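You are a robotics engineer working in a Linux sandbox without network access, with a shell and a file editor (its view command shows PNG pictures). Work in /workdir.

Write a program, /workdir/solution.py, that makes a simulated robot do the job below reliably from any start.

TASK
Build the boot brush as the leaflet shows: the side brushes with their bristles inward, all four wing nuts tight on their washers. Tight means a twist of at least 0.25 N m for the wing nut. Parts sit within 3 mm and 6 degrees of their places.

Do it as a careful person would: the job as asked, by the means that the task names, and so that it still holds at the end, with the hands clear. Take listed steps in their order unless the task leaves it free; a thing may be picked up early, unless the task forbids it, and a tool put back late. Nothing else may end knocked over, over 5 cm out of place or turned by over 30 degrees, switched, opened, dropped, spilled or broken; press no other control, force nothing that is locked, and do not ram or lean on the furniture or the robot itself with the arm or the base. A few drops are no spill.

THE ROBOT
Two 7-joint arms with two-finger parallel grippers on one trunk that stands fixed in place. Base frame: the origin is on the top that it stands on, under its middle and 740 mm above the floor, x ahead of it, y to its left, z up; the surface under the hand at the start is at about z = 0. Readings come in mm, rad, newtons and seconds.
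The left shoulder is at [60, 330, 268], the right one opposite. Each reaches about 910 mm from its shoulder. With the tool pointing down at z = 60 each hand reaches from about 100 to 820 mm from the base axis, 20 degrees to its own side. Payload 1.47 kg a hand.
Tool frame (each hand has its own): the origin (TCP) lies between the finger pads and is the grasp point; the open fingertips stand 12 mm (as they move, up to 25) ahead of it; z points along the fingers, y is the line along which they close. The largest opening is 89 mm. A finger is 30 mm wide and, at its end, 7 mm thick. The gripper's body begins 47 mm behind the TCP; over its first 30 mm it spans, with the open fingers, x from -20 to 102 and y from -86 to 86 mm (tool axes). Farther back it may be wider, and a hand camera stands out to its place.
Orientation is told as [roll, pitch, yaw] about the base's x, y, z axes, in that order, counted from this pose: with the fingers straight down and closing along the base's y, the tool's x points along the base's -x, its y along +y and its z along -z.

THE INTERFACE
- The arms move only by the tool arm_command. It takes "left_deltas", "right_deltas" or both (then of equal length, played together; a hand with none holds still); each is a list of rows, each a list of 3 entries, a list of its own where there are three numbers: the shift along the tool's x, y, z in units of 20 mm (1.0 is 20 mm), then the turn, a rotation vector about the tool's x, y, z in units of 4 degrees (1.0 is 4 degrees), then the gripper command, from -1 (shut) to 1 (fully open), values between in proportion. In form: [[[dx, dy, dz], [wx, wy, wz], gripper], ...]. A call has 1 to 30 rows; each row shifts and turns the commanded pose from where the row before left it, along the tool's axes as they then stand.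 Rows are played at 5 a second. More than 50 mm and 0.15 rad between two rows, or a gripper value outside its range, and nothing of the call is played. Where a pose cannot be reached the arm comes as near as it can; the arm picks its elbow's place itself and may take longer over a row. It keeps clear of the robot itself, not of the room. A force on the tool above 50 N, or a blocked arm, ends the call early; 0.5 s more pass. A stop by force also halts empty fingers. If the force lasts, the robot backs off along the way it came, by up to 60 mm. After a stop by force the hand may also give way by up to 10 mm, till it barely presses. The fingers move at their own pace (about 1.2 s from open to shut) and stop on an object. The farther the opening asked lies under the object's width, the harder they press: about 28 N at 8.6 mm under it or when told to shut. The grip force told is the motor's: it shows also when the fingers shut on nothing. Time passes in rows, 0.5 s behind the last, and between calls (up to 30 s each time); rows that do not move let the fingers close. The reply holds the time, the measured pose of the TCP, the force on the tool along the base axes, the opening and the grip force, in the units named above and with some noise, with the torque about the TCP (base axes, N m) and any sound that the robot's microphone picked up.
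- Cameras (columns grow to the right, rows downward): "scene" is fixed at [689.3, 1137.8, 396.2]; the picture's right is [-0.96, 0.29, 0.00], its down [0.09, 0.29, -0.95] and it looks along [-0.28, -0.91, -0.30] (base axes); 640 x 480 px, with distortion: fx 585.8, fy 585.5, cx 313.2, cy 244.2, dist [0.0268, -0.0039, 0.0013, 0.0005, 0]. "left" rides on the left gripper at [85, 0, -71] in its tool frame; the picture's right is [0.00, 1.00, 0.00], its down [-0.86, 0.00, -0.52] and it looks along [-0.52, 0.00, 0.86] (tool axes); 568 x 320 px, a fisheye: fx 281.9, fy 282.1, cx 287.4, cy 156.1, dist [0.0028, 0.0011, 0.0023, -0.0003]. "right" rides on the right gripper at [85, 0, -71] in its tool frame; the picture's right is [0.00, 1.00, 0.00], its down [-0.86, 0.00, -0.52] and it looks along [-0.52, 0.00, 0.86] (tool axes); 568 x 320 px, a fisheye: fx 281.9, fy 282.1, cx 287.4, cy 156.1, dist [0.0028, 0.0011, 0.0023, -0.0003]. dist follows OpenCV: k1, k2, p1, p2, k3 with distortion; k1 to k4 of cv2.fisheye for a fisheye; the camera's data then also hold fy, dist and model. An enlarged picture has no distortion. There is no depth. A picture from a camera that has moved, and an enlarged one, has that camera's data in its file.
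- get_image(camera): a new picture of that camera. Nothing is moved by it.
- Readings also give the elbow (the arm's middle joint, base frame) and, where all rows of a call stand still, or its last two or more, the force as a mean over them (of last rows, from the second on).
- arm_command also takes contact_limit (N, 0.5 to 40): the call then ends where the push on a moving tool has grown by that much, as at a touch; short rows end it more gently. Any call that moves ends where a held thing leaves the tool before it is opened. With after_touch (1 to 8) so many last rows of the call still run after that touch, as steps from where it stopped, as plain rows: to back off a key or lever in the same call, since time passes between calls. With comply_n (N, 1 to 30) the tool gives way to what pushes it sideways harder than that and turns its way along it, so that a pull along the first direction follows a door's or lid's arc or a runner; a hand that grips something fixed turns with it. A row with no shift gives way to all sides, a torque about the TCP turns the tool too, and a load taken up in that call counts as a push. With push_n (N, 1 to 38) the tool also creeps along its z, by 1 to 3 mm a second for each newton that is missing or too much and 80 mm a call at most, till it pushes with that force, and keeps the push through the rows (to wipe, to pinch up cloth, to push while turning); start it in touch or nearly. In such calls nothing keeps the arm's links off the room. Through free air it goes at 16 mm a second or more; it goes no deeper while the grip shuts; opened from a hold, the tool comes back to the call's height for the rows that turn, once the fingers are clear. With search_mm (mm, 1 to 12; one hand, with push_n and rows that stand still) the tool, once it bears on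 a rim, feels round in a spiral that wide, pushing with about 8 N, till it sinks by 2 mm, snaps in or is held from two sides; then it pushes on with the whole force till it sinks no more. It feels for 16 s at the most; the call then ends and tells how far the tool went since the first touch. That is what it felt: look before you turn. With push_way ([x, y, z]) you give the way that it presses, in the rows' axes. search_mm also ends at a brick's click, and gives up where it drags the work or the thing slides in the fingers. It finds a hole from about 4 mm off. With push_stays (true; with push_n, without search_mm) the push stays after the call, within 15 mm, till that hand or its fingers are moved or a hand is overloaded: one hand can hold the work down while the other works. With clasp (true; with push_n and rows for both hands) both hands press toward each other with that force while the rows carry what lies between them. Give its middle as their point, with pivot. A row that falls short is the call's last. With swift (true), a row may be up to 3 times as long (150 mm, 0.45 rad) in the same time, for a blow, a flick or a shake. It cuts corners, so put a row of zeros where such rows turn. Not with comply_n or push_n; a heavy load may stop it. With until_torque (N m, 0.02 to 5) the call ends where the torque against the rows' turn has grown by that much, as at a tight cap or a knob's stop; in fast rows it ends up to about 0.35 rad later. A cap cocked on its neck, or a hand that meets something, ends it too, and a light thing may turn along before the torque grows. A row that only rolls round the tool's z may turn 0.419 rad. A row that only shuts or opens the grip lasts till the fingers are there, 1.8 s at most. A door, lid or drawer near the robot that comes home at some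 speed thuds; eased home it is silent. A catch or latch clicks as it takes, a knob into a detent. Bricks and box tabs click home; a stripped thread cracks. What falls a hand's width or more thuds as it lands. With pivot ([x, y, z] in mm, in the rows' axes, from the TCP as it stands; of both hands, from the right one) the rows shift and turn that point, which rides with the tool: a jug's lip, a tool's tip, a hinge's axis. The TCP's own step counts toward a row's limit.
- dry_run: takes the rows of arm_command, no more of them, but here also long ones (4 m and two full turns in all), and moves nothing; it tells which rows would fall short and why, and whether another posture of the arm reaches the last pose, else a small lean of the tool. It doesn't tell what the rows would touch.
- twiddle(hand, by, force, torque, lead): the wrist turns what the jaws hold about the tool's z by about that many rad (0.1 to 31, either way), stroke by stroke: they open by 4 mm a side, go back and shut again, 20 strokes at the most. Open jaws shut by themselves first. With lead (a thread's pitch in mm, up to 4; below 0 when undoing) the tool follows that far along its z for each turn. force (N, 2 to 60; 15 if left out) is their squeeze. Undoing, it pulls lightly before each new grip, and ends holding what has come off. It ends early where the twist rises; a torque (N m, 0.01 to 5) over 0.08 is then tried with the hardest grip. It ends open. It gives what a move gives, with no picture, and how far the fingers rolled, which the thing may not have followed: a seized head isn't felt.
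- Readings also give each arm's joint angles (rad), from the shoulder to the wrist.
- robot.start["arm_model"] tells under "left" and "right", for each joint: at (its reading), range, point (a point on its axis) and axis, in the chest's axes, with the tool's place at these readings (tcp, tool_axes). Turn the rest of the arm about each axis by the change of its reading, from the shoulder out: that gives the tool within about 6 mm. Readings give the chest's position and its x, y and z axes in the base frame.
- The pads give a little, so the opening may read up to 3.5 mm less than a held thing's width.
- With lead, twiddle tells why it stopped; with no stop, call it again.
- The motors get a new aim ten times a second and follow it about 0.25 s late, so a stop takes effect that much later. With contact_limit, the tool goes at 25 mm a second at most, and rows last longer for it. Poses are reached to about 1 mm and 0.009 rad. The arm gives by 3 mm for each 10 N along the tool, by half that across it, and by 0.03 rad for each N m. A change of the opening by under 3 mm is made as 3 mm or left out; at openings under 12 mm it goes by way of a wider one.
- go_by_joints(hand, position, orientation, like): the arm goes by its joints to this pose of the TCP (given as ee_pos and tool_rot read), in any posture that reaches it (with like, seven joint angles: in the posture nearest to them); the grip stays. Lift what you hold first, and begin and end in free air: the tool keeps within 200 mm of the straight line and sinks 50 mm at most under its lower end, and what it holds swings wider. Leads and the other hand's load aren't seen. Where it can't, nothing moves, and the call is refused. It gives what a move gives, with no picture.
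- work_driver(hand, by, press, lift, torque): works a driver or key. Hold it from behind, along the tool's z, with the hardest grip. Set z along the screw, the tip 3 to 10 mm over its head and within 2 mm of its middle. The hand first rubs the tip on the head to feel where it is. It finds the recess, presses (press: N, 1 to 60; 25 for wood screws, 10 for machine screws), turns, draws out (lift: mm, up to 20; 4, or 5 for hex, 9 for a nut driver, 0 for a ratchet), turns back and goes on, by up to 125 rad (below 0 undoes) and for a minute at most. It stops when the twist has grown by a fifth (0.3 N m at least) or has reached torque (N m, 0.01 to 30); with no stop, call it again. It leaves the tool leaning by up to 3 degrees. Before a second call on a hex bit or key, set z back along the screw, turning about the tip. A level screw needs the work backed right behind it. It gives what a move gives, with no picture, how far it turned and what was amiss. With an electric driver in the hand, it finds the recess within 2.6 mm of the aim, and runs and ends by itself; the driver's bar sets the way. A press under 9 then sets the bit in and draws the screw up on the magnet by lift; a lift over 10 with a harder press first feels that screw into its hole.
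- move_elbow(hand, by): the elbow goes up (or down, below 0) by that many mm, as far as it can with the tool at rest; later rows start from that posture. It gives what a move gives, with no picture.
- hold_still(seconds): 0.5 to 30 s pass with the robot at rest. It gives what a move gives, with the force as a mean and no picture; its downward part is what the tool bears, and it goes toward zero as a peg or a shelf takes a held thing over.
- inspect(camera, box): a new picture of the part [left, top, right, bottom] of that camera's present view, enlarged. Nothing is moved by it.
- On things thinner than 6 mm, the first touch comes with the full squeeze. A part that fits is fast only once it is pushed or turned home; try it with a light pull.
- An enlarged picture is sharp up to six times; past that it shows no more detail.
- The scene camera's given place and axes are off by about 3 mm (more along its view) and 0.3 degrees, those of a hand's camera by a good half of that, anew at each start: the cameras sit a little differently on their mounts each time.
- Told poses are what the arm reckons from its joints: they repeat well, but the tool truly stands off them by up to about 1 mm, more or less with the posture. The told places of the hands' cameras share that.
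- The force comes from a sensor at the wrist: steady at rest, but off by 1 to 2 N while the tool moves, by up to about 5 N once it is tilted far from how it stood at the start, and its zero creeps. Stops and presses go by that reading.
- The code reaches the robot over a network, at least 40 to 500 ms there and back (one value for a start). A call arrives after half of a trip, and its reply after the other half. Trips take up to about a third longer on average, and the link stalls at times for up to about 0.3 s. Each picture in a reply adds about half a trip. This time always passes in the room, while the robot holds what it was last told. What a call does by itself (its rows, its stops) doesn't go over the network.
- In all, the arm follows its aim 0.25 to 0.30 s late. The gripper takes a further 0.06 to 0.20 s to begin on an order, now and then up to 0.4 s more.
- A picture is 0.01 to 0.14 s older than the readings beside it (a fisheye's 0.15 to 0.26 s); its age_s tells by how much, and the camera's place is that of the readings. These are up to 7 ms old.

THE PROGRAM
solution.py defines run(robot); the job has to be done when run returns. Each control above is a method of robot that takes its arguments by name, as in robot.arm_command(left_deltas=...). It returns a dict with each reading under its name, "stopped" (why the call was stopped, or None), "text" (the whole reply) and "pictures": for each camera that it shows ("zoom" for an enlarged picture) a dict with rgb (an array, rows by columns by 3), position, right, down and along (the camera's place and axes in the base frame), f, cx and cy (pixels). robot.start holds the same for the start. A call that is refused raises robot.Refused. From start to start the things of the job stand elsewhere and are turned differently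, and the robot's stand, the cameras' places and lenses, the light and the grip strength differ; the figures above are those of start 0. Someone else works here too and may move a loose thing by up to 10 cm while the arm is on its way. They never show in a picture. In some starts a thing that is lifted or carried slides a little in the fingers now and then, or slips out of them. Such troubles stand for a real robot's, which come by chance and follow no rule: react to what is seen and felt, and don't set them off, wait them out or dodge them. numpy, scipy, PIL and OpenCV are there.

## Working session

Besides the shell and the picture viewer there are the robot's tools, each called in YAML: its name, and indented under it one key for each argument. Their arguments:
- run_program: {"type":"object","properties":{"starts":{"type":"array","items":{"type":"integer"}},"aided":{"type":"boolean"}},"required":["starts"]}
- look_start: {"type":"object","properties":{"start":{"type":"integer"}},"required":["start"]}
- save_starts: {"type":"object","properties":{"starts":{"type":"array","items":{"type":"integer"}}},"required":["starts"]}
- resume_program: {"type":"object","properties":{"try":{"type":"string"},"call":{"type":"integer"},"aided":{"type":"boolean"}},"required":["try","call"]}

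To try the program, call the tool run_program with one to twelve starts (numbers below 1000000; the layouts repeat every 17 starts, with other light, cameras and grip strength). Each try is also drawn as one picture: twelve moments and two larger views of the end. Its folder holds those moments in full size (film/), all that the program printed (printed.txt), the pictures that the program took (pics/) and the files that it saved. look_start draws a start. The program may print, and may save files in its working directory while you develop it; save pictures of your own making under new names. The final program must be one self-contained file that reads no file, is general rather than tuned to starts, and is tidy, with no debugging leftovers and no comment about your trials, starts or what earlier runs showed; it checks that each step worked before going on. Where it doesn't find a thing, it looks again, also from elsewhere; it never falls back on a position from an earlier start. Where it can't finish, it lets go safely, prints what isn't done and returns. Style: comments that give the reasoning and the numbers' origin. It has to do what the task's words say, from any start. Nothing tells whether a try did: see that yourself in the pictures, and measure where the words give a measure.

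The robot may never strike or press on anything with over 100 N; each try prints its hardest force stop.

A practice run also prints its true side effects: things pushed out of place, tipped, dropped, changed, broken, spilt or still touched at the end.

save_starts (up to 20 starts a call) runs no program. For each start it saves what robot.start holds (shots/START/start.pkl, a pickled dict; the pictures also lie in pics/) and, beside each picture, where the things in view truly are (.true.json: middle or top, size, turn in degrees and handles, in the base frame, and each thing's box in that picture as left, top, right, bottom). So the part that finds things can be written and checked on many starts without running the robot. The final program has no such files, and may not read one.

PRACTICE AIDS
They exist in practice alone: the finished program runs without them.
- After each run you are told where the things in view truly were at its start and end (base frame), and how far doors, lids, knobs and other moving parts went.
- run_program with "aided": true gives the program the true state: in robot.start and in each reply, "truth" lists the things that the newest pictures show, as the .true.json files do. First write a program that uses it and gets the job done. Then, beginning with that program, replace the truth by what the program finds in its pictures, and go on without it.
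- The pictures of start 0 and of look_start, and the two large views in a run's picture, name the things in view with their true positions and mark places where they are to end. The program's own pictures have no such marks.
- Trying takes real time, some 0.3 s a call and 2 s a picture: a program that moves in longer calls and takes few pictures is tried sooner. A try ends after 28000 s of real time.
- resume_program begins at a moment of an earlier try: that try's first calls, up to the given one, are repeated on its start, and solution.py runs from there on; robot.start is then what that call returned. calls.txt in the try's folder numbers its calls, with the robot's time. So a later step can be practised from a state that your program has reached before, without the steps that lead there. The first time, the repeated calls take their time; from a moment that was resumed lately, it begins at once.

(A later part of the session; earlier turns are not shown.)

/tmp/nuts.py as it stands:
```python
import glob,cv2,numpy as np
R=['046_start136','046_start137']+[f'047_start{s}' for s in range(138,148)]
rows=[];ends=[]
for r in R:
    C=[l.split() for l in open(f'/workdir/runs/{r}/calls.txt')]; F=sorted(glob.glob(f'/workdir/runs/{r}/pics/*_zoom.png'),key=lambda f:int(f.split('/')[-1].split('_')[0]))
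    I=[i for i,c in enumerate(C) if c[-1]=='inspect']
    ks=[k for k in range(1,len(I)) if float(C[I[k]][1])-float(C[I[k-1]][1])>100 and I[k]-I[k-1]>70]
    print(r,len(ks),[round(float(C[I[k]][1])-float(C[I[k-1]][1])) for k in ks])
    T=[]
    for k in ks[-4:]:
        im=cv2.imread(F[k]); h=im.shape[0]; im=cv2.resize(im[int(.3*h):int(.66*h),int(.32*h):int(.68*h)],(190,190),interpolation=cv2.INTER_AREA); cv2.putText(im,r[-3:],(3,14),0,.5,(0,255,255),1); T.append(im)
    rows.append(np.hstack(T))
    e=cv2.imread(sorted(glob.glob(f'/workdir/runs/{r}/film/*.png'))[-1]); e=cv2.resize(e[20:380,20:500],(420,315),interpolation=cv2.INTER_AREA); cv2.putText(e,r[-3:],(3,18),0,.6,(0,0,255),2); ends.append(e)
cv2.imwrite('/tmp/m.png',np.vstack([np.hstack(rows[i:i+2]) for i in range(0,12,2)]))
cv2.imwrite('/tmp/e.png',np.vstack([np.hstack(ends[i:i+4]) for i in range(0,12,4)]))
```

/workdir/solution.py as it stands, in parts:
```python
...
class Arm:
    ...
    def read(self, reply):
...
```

View /tmp/m.png

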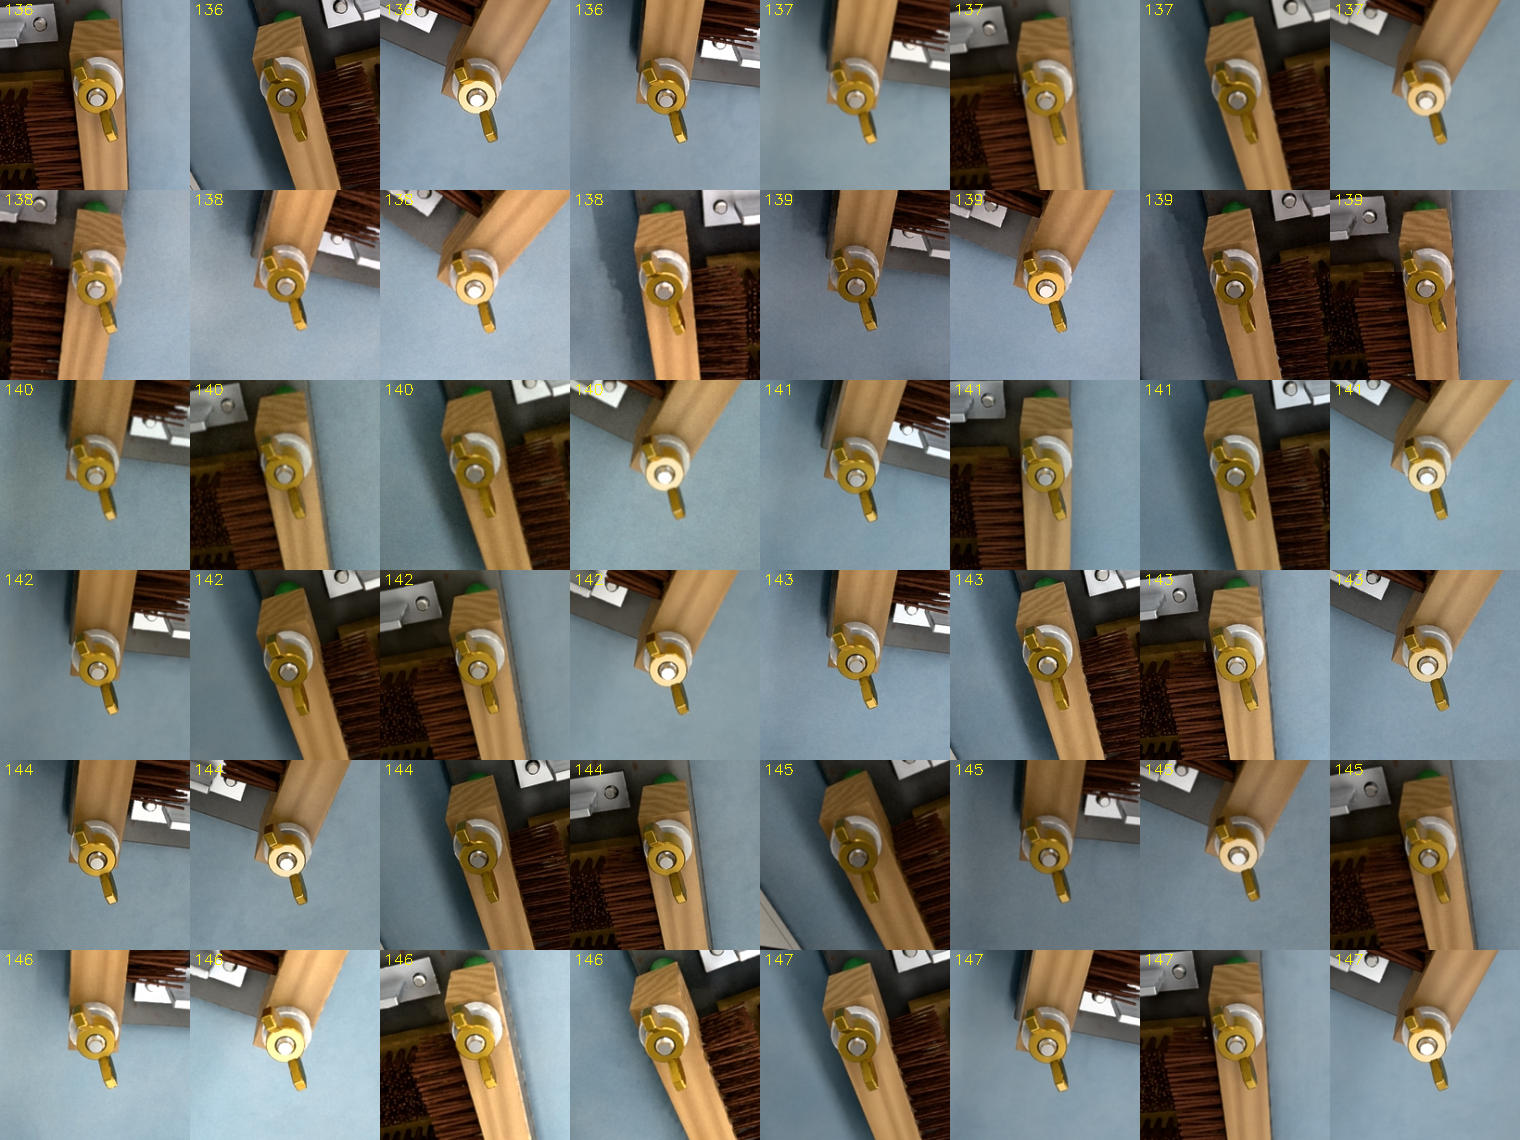

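View /tmp/e.png

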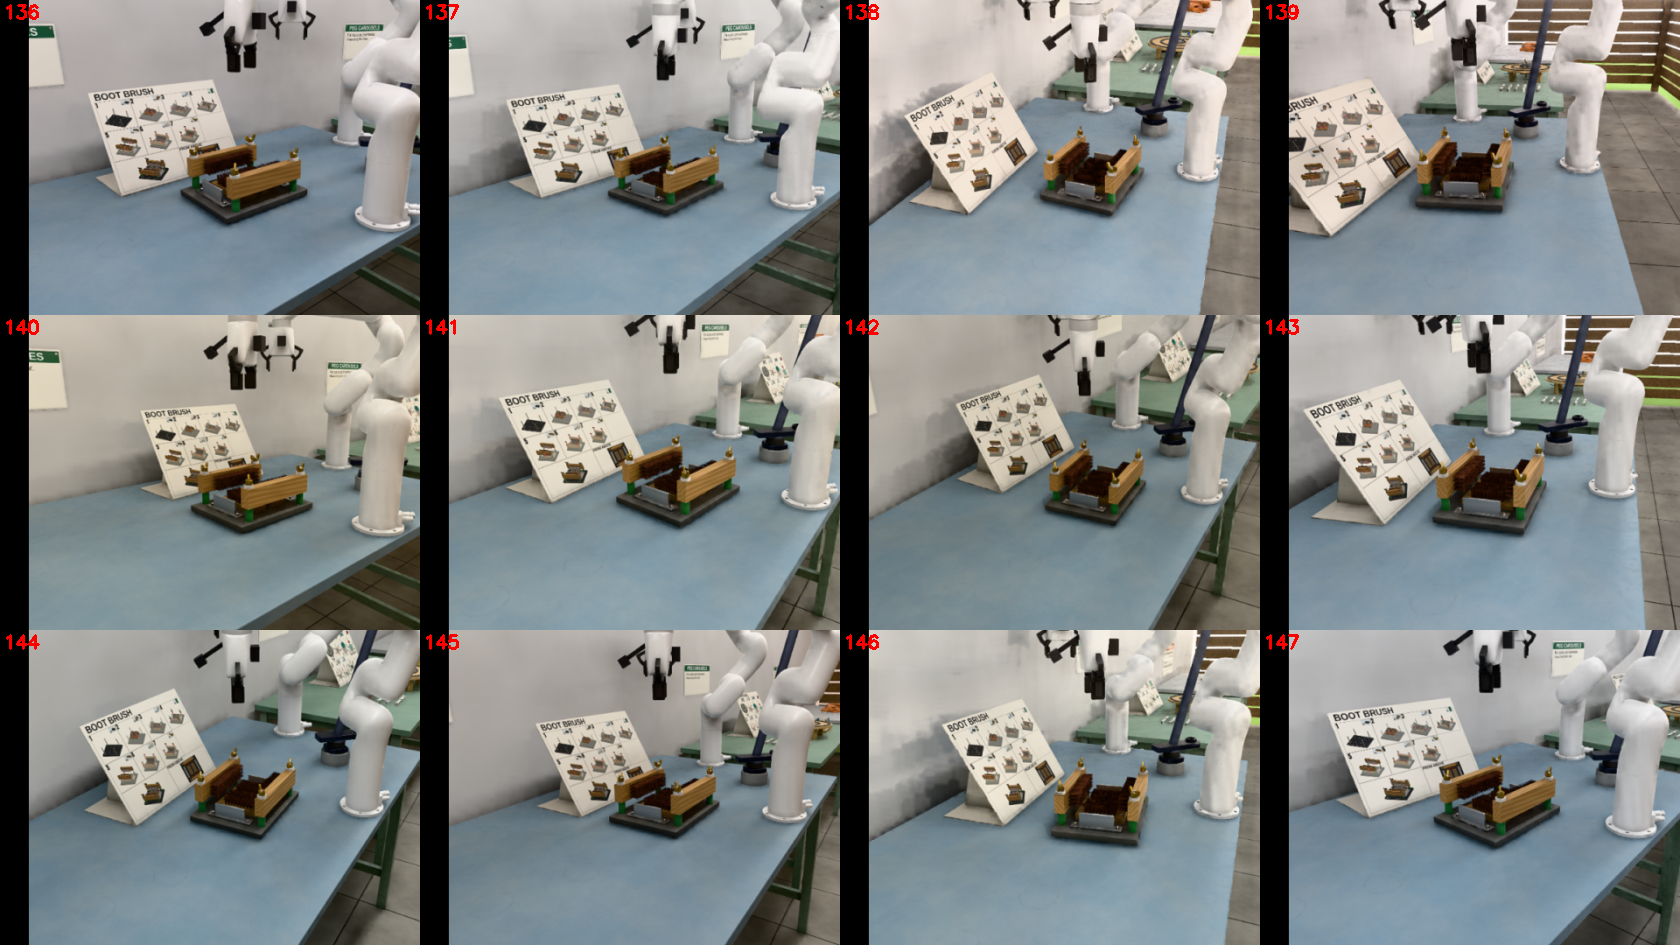

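run_program:
  starts: [148,149,150,151,152]

```text
start 148: the program ran to its end; ended at 2069 s after 1090 calls; force stops 0; side effects: none; picture: runs/048_start148/film.png
truly, at the start (base frame, mm): boot brush base middle [395.0, 249.0, 66.0], turned -139.0 degrees; sole brush middle [507.0, 423.0, 22.0], turned -130.0 degrees; mud scraper middle [586.0, 449.0, 20.0], turned -136.0 degrees; side brush middle [690.0, 314.0, 25.0], turned 45.0 degrees; sole brush middle [194.0, 167.0, 22.0], turned -139.0 degrees; mud scraper middle [184.0, 62.0, 20.0], turned -137.0 degrees; side brush middle [372.0, -86.0, 25.0], turned 72.0 degrees; green spacer middle [595.0, 202.0, 18.0], turned -101.0 degrees; thick washer middle [494.0, 554.0, 4.0], turned -116.0 degrees; green spacer middle [607.0, 341.0, 18.0], turned -115.0 degrees; thick washer middle [625.0, 509.0, 4.0], turned -146.0 degrees; green spacer middle [284.0, 73.0, 18.0], turned -162.0 degrees; thick washer middle [70.0, 165.0, 4.0], turned -105.0 degrees; green spacer middle [319.0, 42.0, 18.0], turned -107.0 degrees; thick washer middle [102.0, 20.0, 4.0], turned -138.0 degrees; wing nut middle [691.0, 467.0, 11.0], turned -145.0 degrees
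truly, at the end (base frame, mm): boot brush base middle [395.0, 249.0, 66.0], turned -139.0 degrees; sole brush middle [423.0, 273.0, 44.0], turned -139.0 degrees; mud scraper middle [470.0, 315.0, 42.0], turned -139.0 degrees; side brush middle [345.0, 308.0, 83.0], turned -139.0 degrees; sole brush middle [368.0, 225.0, 44.0], turned -139.0 degrees; mud scraper middle [320.0, 184.0, 42.0], turned -139.0 degrees; side brush middle [446.0, 191.0, 83.0], turned 41.0 degrees; green spacer middle [527.0, 242.0, 40.0], turned -161.0 degrees; thick washer middle [407.0, 381.0, 112.0], turned -119.0 degrees; green spacer middle [407.0, 381.0, 40.0], turned -141.0 degrees; thick washer middle [528.0, 241.0, 112.0], turned 165.0 degrees; green spacer middle [262.0, 257.0, 40.0], turned -159.0 degrees; thick washer middle [383.0, 117.0, 112.0], turned -49.0 degrees; green spacer middle [383.0, 117.0, 40.0], turned -113.0 degrees; thick washer middle [263.0, 257.0, 112.0], turned -127.0 degrees; wing nut middle [407.0, 381.0, 127.0], turned -83.0 degrees
Trying again: the arm stopped in row 19 (left hand): the held thing left the tool; the commanded pose is now the measured one.
Trying again: the arm stopped in row 30 (left hand): the held thing left the tool; the commanded pose is now the measured one.
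The boot brush is built and its wing nuts are tight.

start 149: the program ran to its end; ended at 1930 s after 1027 calls; force stops 0; side effects: none; picture: runs/048_start149/film.png
truly, at the start (base frame, mm): boot brush base middle [383.0, 248.0, 66.0], turned -135.0 degrees; sole brush middle [519.0, 376.0, 22.0], turned -131.0 degrees; mud scraper middle [560.0, 457.0, 20.0], turned -140.0 degrees; side brush middle [681.0, 325.0, 25.0], turned 44.0 degrees; sole brush middle [247.0, 101.0, 22.0], turned -136.0 degrees; mud scraper middle [187.0, 79.0, 20.0], turned -136.0 degrees; side brush middle [339.0, -43.0, 25.0], turned 41.0 degrees; green spacer middle [601.0, 323.0, 18.0], turned -132.0 degrees; thick washer middle [635.0, 396.0, 4.0], turned -118.0 degrees; green spacer middle [598.0, 197.0, 18.0], turned -171.0 degrees; thick washer middle [559.0, 548.0, 4.0], turned -134.0 degrees; green spacer middle [447.0, 92.0, 18.0], turned -136.0 degrees; thick washer middle [66.0, 162.0, 4.0], turned -109.0 degrees; green spacer middle [306.0, 21.0, 18.0], turned -106.0 degrees; thick washer middle [78.0, 80.0, 4.0], turned -115.0 degrees; wing nut middle [671.0, 479.0, 11.0], turned -111.0 degrees
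truly, at the end (base frame, mm): boot brush base middle [383.0, 248.0, 66.0], turned -136.0 degrees; sole brush middle [408.0, 273.0, 44.0], turned -136.0 degrees; mud scraper middle [455.0, 318.0, 42.0], turned -136.0 degrees; side brush middle [328.0, 303.0, 83.0], turned -136.0 degrees; sole brush middle [358.0, 223.0, 44.0], turned -136.0 degrees; mud scraper middle [312.0, 178.0, 42.0], turned -135.0 degrees; side brush middle [437.0, 192.0, 83.0], turned 44.0 degrees; green spacer middle [386.0, 380.0, 40.0], turned -52.0 degrees; thick washer middle [516.0, 248.0, 112.0], turned -149.0 degrees; green spacer middle [515.0, 249.0, 40.0], turned 112.0 degrees; thick washer middle [387.0, 381.0, 112.0], turned -177.0 degrees; green spacer middle [380.0, 116.0, 40.0], turned -112.0 degrees; thick washer middle [380.0, 116.0, 112.0], turned -50.0 degrees; green spacer middle [251.0, 247.0, 40.0], turned -103.0 degrees; thick washer middle [250.0, 248.0, 112.0], turned -56.0 degrees; wing nut middle [386.0, 380.0, 127.0], turned -85.0 degrees
Trying again: the fingers did not close on the washer.
The boot brush is built and its wing nuts are tight.

start 150: the program ran to its end; ended at 1698 s after 1016 calls; force stops 0; side effects: none; picture: runs/048_start150/film.png
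truly, at the start (base frame, mm): boot brush base middle [383.0, 257.0, 66.0], turned -136.0 degrees; sole brush middle [464.0, 461.0, 22.0], turned -136.0 degrees; mud scraper middle [562.0, 461.0, 20.0], turned -129.0 degrees; side brush middle [679.0, 314.0, 25.0], turned 45.0 degrees; sole brush middle [204.0, 167.0, 22.0], turned -144.0 degrees; mud scraper middle [178.0, 76.0, 20.0], turned -132.0 degrees; side brush middle [382.0, 10.0, 25.0], turned 43.0 degrees; green spacer middle [552.0, 376.0, 18.0], turned -130.0 degrees; thick washer middle [507.0, 602.0, 4.0], turned -150.0 degrees; green spacer middle [613.0, 336.0, 18.0], turned -118.0 degrees; thick washer middle [600.0, 520.0, 4.0], turned -108.0 degrees; green spacer middle [257.0, 74.0, 18.0], turned -121.0 degrees; thick washer middle [41.0, 123.0, 4.0], turned -128.0 degrees; green spacer middle [284.0, 107.0, 18.0], turned -123.0 degrees; thick washer middle [285.0, 28.0, 4.0], turned -144.0 degrees; wing nut middle [721.0, 450.0, 11.0], turned -143.0 degrees
truly, at the end (base frame, mm): boot brush base middle [383.0, 257.0, 66.0], turned -136.0 degrees; sole brush middle [409.0, 282.0, 44.0], turned -136.0 degrees; mud scraper middle [455.0, 326.0, 42.0], turned -137.0 degrees; side brush middle [329.0, 314.0, 83.0], turned -136.0 degrees; sole brush middle [356.0, 232.0, 44.0], turned 44.0 degrees; mud scraper middle [311.0, 187.0, 42.0], turned -136.0 degrees; side brush middle [436.0, 201.0, 83.0], turned 44.0 degrees; green spacer middle [515.0, 256.0, 40.0], turned -178.0 degrees; thick washer middle [388.0, 390.0, 112.0], turned -152.0 degrees; green spacer middle [388.0, 389.0, 40.0], turned -57.0 degrees; thick washer middle [516.0, 255.0, 112.0], turned -154.0 degrees; green spacer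 middle [250.0, 258.0, 40.0], turned -107.0 degrees; thick washer middle [250.0, 258.0, 112.0], turned -69.0 degrees; green spacer middle [378.0, 125.0, 40.0], turned -70.0 degrees; thick washer middle [378.0, 124.0, 112.0], turned -115.0 degrees; wing nut middle [388.0, 389.0, 127.0], turned -79.0 degrees
Trying again: the fingers did not close on the sole brush.
The boot brush is built and its wing nuts are tight.

start 151: the program ran to its end; ended at 1706 s after 1067 calls; force stops 0; side effects: none; picture: runs/048_start151/film.png
truly, at the start (base frame, mm): boot brush base middle [396.0, 259.0, 66.0], turned -131.0 degrees; sole brush middle [474.0, 446.0, 22.0], turned -138.0 degrees; mud scraper middle [574.0, 443.0, 20.0], turned -142.0 degrees; side brush middle [608.0, 235.0, 25.0], turned 43.0 degrees; sole brush middle [214.0, 140.0, 22.0], turned -130.0 degrees; mud scraper middle [193.0, 64.0, 20.0], turned -136.0 degrees; side brush middle [299.0, -70.0, 25.0], turned 44.0 degrees; green spacer middle [571.0, 335.0, 18.0], turned -126.0 degrees; thick washer middle [456.0, 547.0, 4.0], turned -128.0 degrees; green spacer middle [628.0, 343.0, 18.0], turned -141.0 degrees; thick washer middle [500.0, 509.0, 4.0], turned -96.0 degrees; green spacer middle [406.0, 41.0, 18.0], turned -140.0 degrees; thick washer middle [102.0, 172.0, 4.0], turned -148.0 degrees; green spacer middle [312.0, 25.0, 18.0], turned -150.0 degrees; thick washer middle [125.0, 69.0, 4.0], turned -134.0 degrees; wing nut middle [551.0, 379.0, 11.0], turned -149.0 degrees
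truly, at the end (base frame, mm): boot brush base middle [396.0, 259.0, 66.0], turned -131.0 degrees; sole brush middle [420.0, 286.0, 44.0], turned -131.0 degrees; mud scraper middle [462.0, 334.0, 42.0], turned -131.0 degrees; side brush middle [454.0, 208.0, 83.0], turned 49.0 degrees; sole brush middle [372.0, 232.0, 44.0], turned -131.0 degrees; mud scraper middle [330.0, 183.0, 42.0], turned -131.0 degrees; side brush middle [337.0, 311.0, 83.0], turned -131.0 degrees; green spacer middle [527.0, 270.0, 40.0], turned -155.0 degrees; thick washer middle [388.0, 392.0, 112.0], turned 176.0 degrees; green spacer middle [389.0, 392.0, 40.0], turned -97.0 degrees; thick washer middle [528.0, 269.0, 112.0], turned 176.0 degrees; green spacer middle [402.0, 127.0, 40.0], turned -127.0 degrees; thick washer middle [403.0, 127.0, 112.0], turned -99.0 degrees; green spacer middle [263.0, 248.0, 40.0], turned -144.0 degrees; thick washer middle [263.0, 249.0, 112.0], turned -86.0 degrees; wing nut middle [527.0, 270.0, 127.0], turned -101.0 degrees
Trying again: the fingers did not close on the washer.
The boot brush is built and its wing nuts are tight.

start 152: the program ran to its end; ended at 1789 s after 1038 calls; force stops 0; side effects: none; picture: runs/048_start152/film.png
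truly, at the start (base frame, mm): boot brush base middle [407.0, 230.0, 66.0], turned -135.0 degrees; sole brush middle [498.0, 430.0, 22.0], turned -127.0 degrees; mud scraper middle [529.0, 498.0, 20.0], turned -139.0 degrees; side brush middle [689.0, 320.0, 25.0], turned 49.0 degrees; sole brush middle [188.0, 164.0, 22.0], turned -144.0 degrees; mud scraper middle [180.0, 68.0, 20.0], turned -128.0 degrees; side brush middle [379.0, -114.0, 25.0], turned 80.0 degrees; green spacer middle [588.0, 200.0, 18.0], turned -139.0 degrees; thick washer middle [572.0, 544.0, 4.0], turned -160.0 degrees; green spacer middle [597.0, 380.0, 18.0], turned -140.0 degrees; thick washer middle [533.0, 587.0, 4.0], turned -105.0 degrees; green spacer middle [253.0, 92.0, 18.0], turned -108.0 degrees; thick washer middle [77.0, 124.0, 4.0], turned -169.0 degrees; green spacer middle [320.0, 7.0, 18.0], turned -116.0 degrees; thick washer middle [133.0, 32.0, 4.0], turned -111.0 degrees; wing nut middle [709.0, 462.0, 11.0], turned -136.0 degrees
truly, at the end (base frame, mm): boot brush base middle [406.0, 230.0, 66.0], turned -135.0 degrees; sole brush middle [432.0, 256.0, 44.0], turned -135.0 degrees; mud scraper middle [477.0, 300.0, 42.0], turned -135.0 degrees; side brush middle [462.0, 175.0, 83.0], turned 45.0 degrees; sole brush middle [381.0, 204.0, 44.0], turned -135.0 degrees; mud scraper middle [336.0, 158.0, 42.0], turned -135.0 degrees; side brush middle [351.0, 285.0, 83.0], turned -135.0 degrees; green spacer middle [538.0, 231.0, 40.0], turned 62.0 degrees; thick washer middle [409.0, 362.0, 112.0], turned -160.0 degrees; green spacer middle [409.0, 362.0, 40.0], turned -97.0 degrees; thick washer middle [539.0, 231.0, 112.0], turned -165.0 degrees; green spacer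 middle [274.0, 228.0, 40.0], turned -105.0 degrees; thick washer middle [404.0, 97.0, 112.0], turned -109.0 degrees; green spacer middle [404.0, 98.0, 40.0], turned -120.0 degrees; thick washer middle [273.0, 229.0, 112.0], turned -66.0 degrees; wing nut middle [409.0, 362.0, 127.0], turned -90.0 degrees
The boot brush is built and its wing nuts are tight.
```

```bash
cd /workdir; python3 - <<'E'
s=open('/tmp/nuts.py').read()
s=s.replace("R=['046_start136','046_start137']+[f'047_start{s}' for s in range(138,148)]","R=[f'048_start{s}' for s in range(148,153)]")
s=s[:s.index("cv2.imwrite('/tmp/m.png'")]+"cv2.imwrite('/tmp/m.png',np.vstack([np.hstack([a,e[60:250]]) for a,e in zip(rows,ends)]))\n"
exec(s)
E
cat runs/04[678]_start*/printed.txt | sed 's/row [0-9]*/row N/' | cut -c1-90 | sort | uniq -c; grep -l "left the tool" runs/04[678]_start*/printed.txt | wc -l
md5sum solution.py runs/048_start152/solution.py; grep -n -i -E "open\(|pickle|truth|imwrite|\.save|debug|trial|TODO|start [0-9]" solution.py; grep -n "print(" solution.py; grep -n "^import\|^from" solution.py; awk 'length>130' solution.py | wc -l
```

```text
048_start148 4 [179, 175, 175, 179]
048_start149 4 [174, 178, 182, 172]
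048_start150 4 [149, 155, 151, 149]
048_start151 4 [173, 154, 155, 154]
048_start152 4 [165, 173, 172, 171]
     17 The boot brush is built and its wing nuts are tight.
     13 Trying again: the arm stopped in row N (left hand): the held thing left the tool; the comm
      2 Trying again: the fingers did not close on the fallen wing nut.
      2 Trying again: the fingers did not close on the scraper.
      1 Trying again: the fingers did not close on the sole brush.
      2 Trying again: the fingers did not close on the washer.
5
6ed25151b878225d2cf61be99592ac8b  solution.py
6ed25151b878225d2cf61be99592ac8b  runs/048_start152/solution.py
1882:                print(f"Trying again: {setback}.")
2050:                print(f"Trying again: {setback}.")
2078:            print(f"Stopped: {trouble}.")
2080:    print("Not done: " + ", ".join(undone) + "." if undone else "The boot brush is built and its wing nuts are tight.")
10:import itertools
11:from collections import namedtuple
12:from contextlib import suppress
13:from functools import cached_property, lru_cache
15:import cv2
16:import numpy as np
17:from scipy import ndimage
18:from scipy.spatial import ConvexHull
19:from scipy.spatial.transform import Rotation
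0
```

View /tmp/m.png

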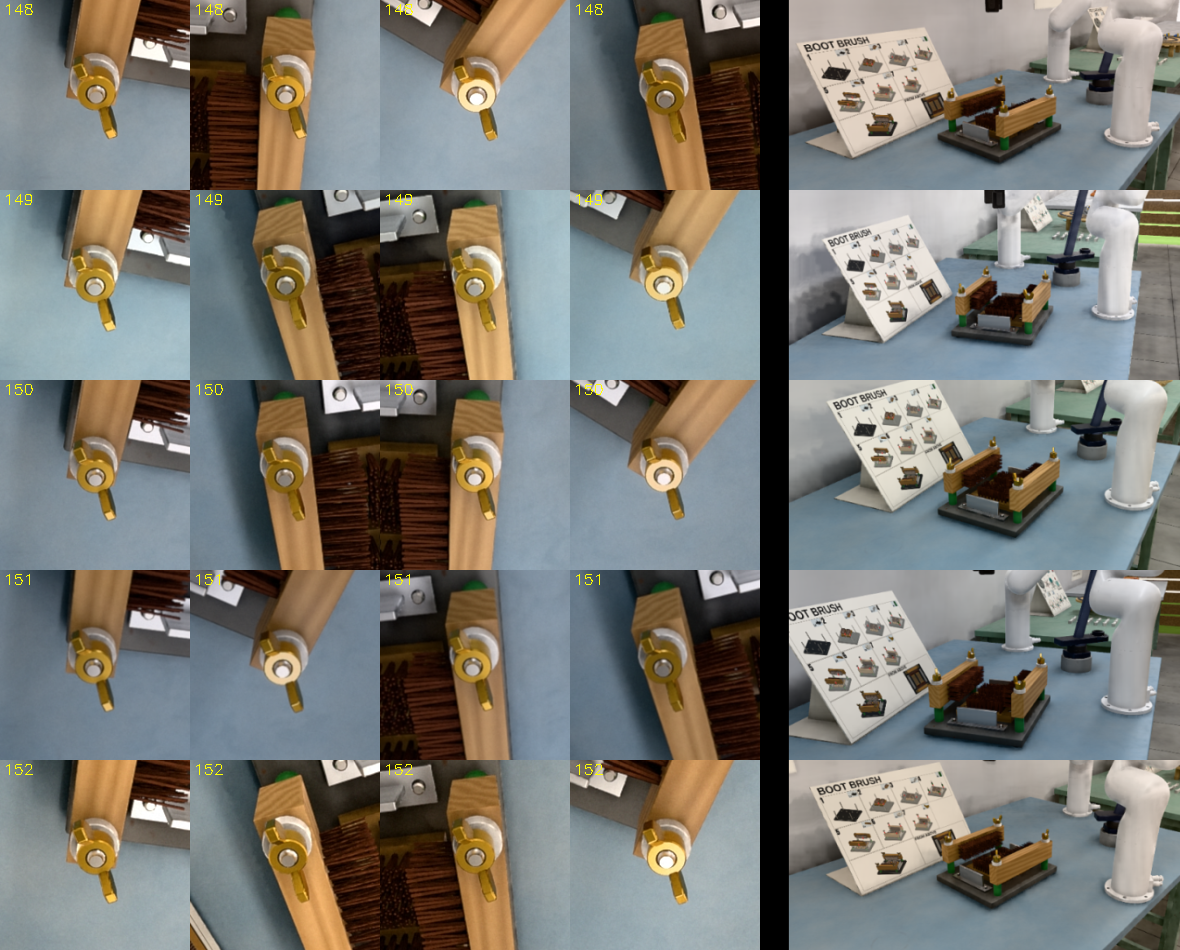

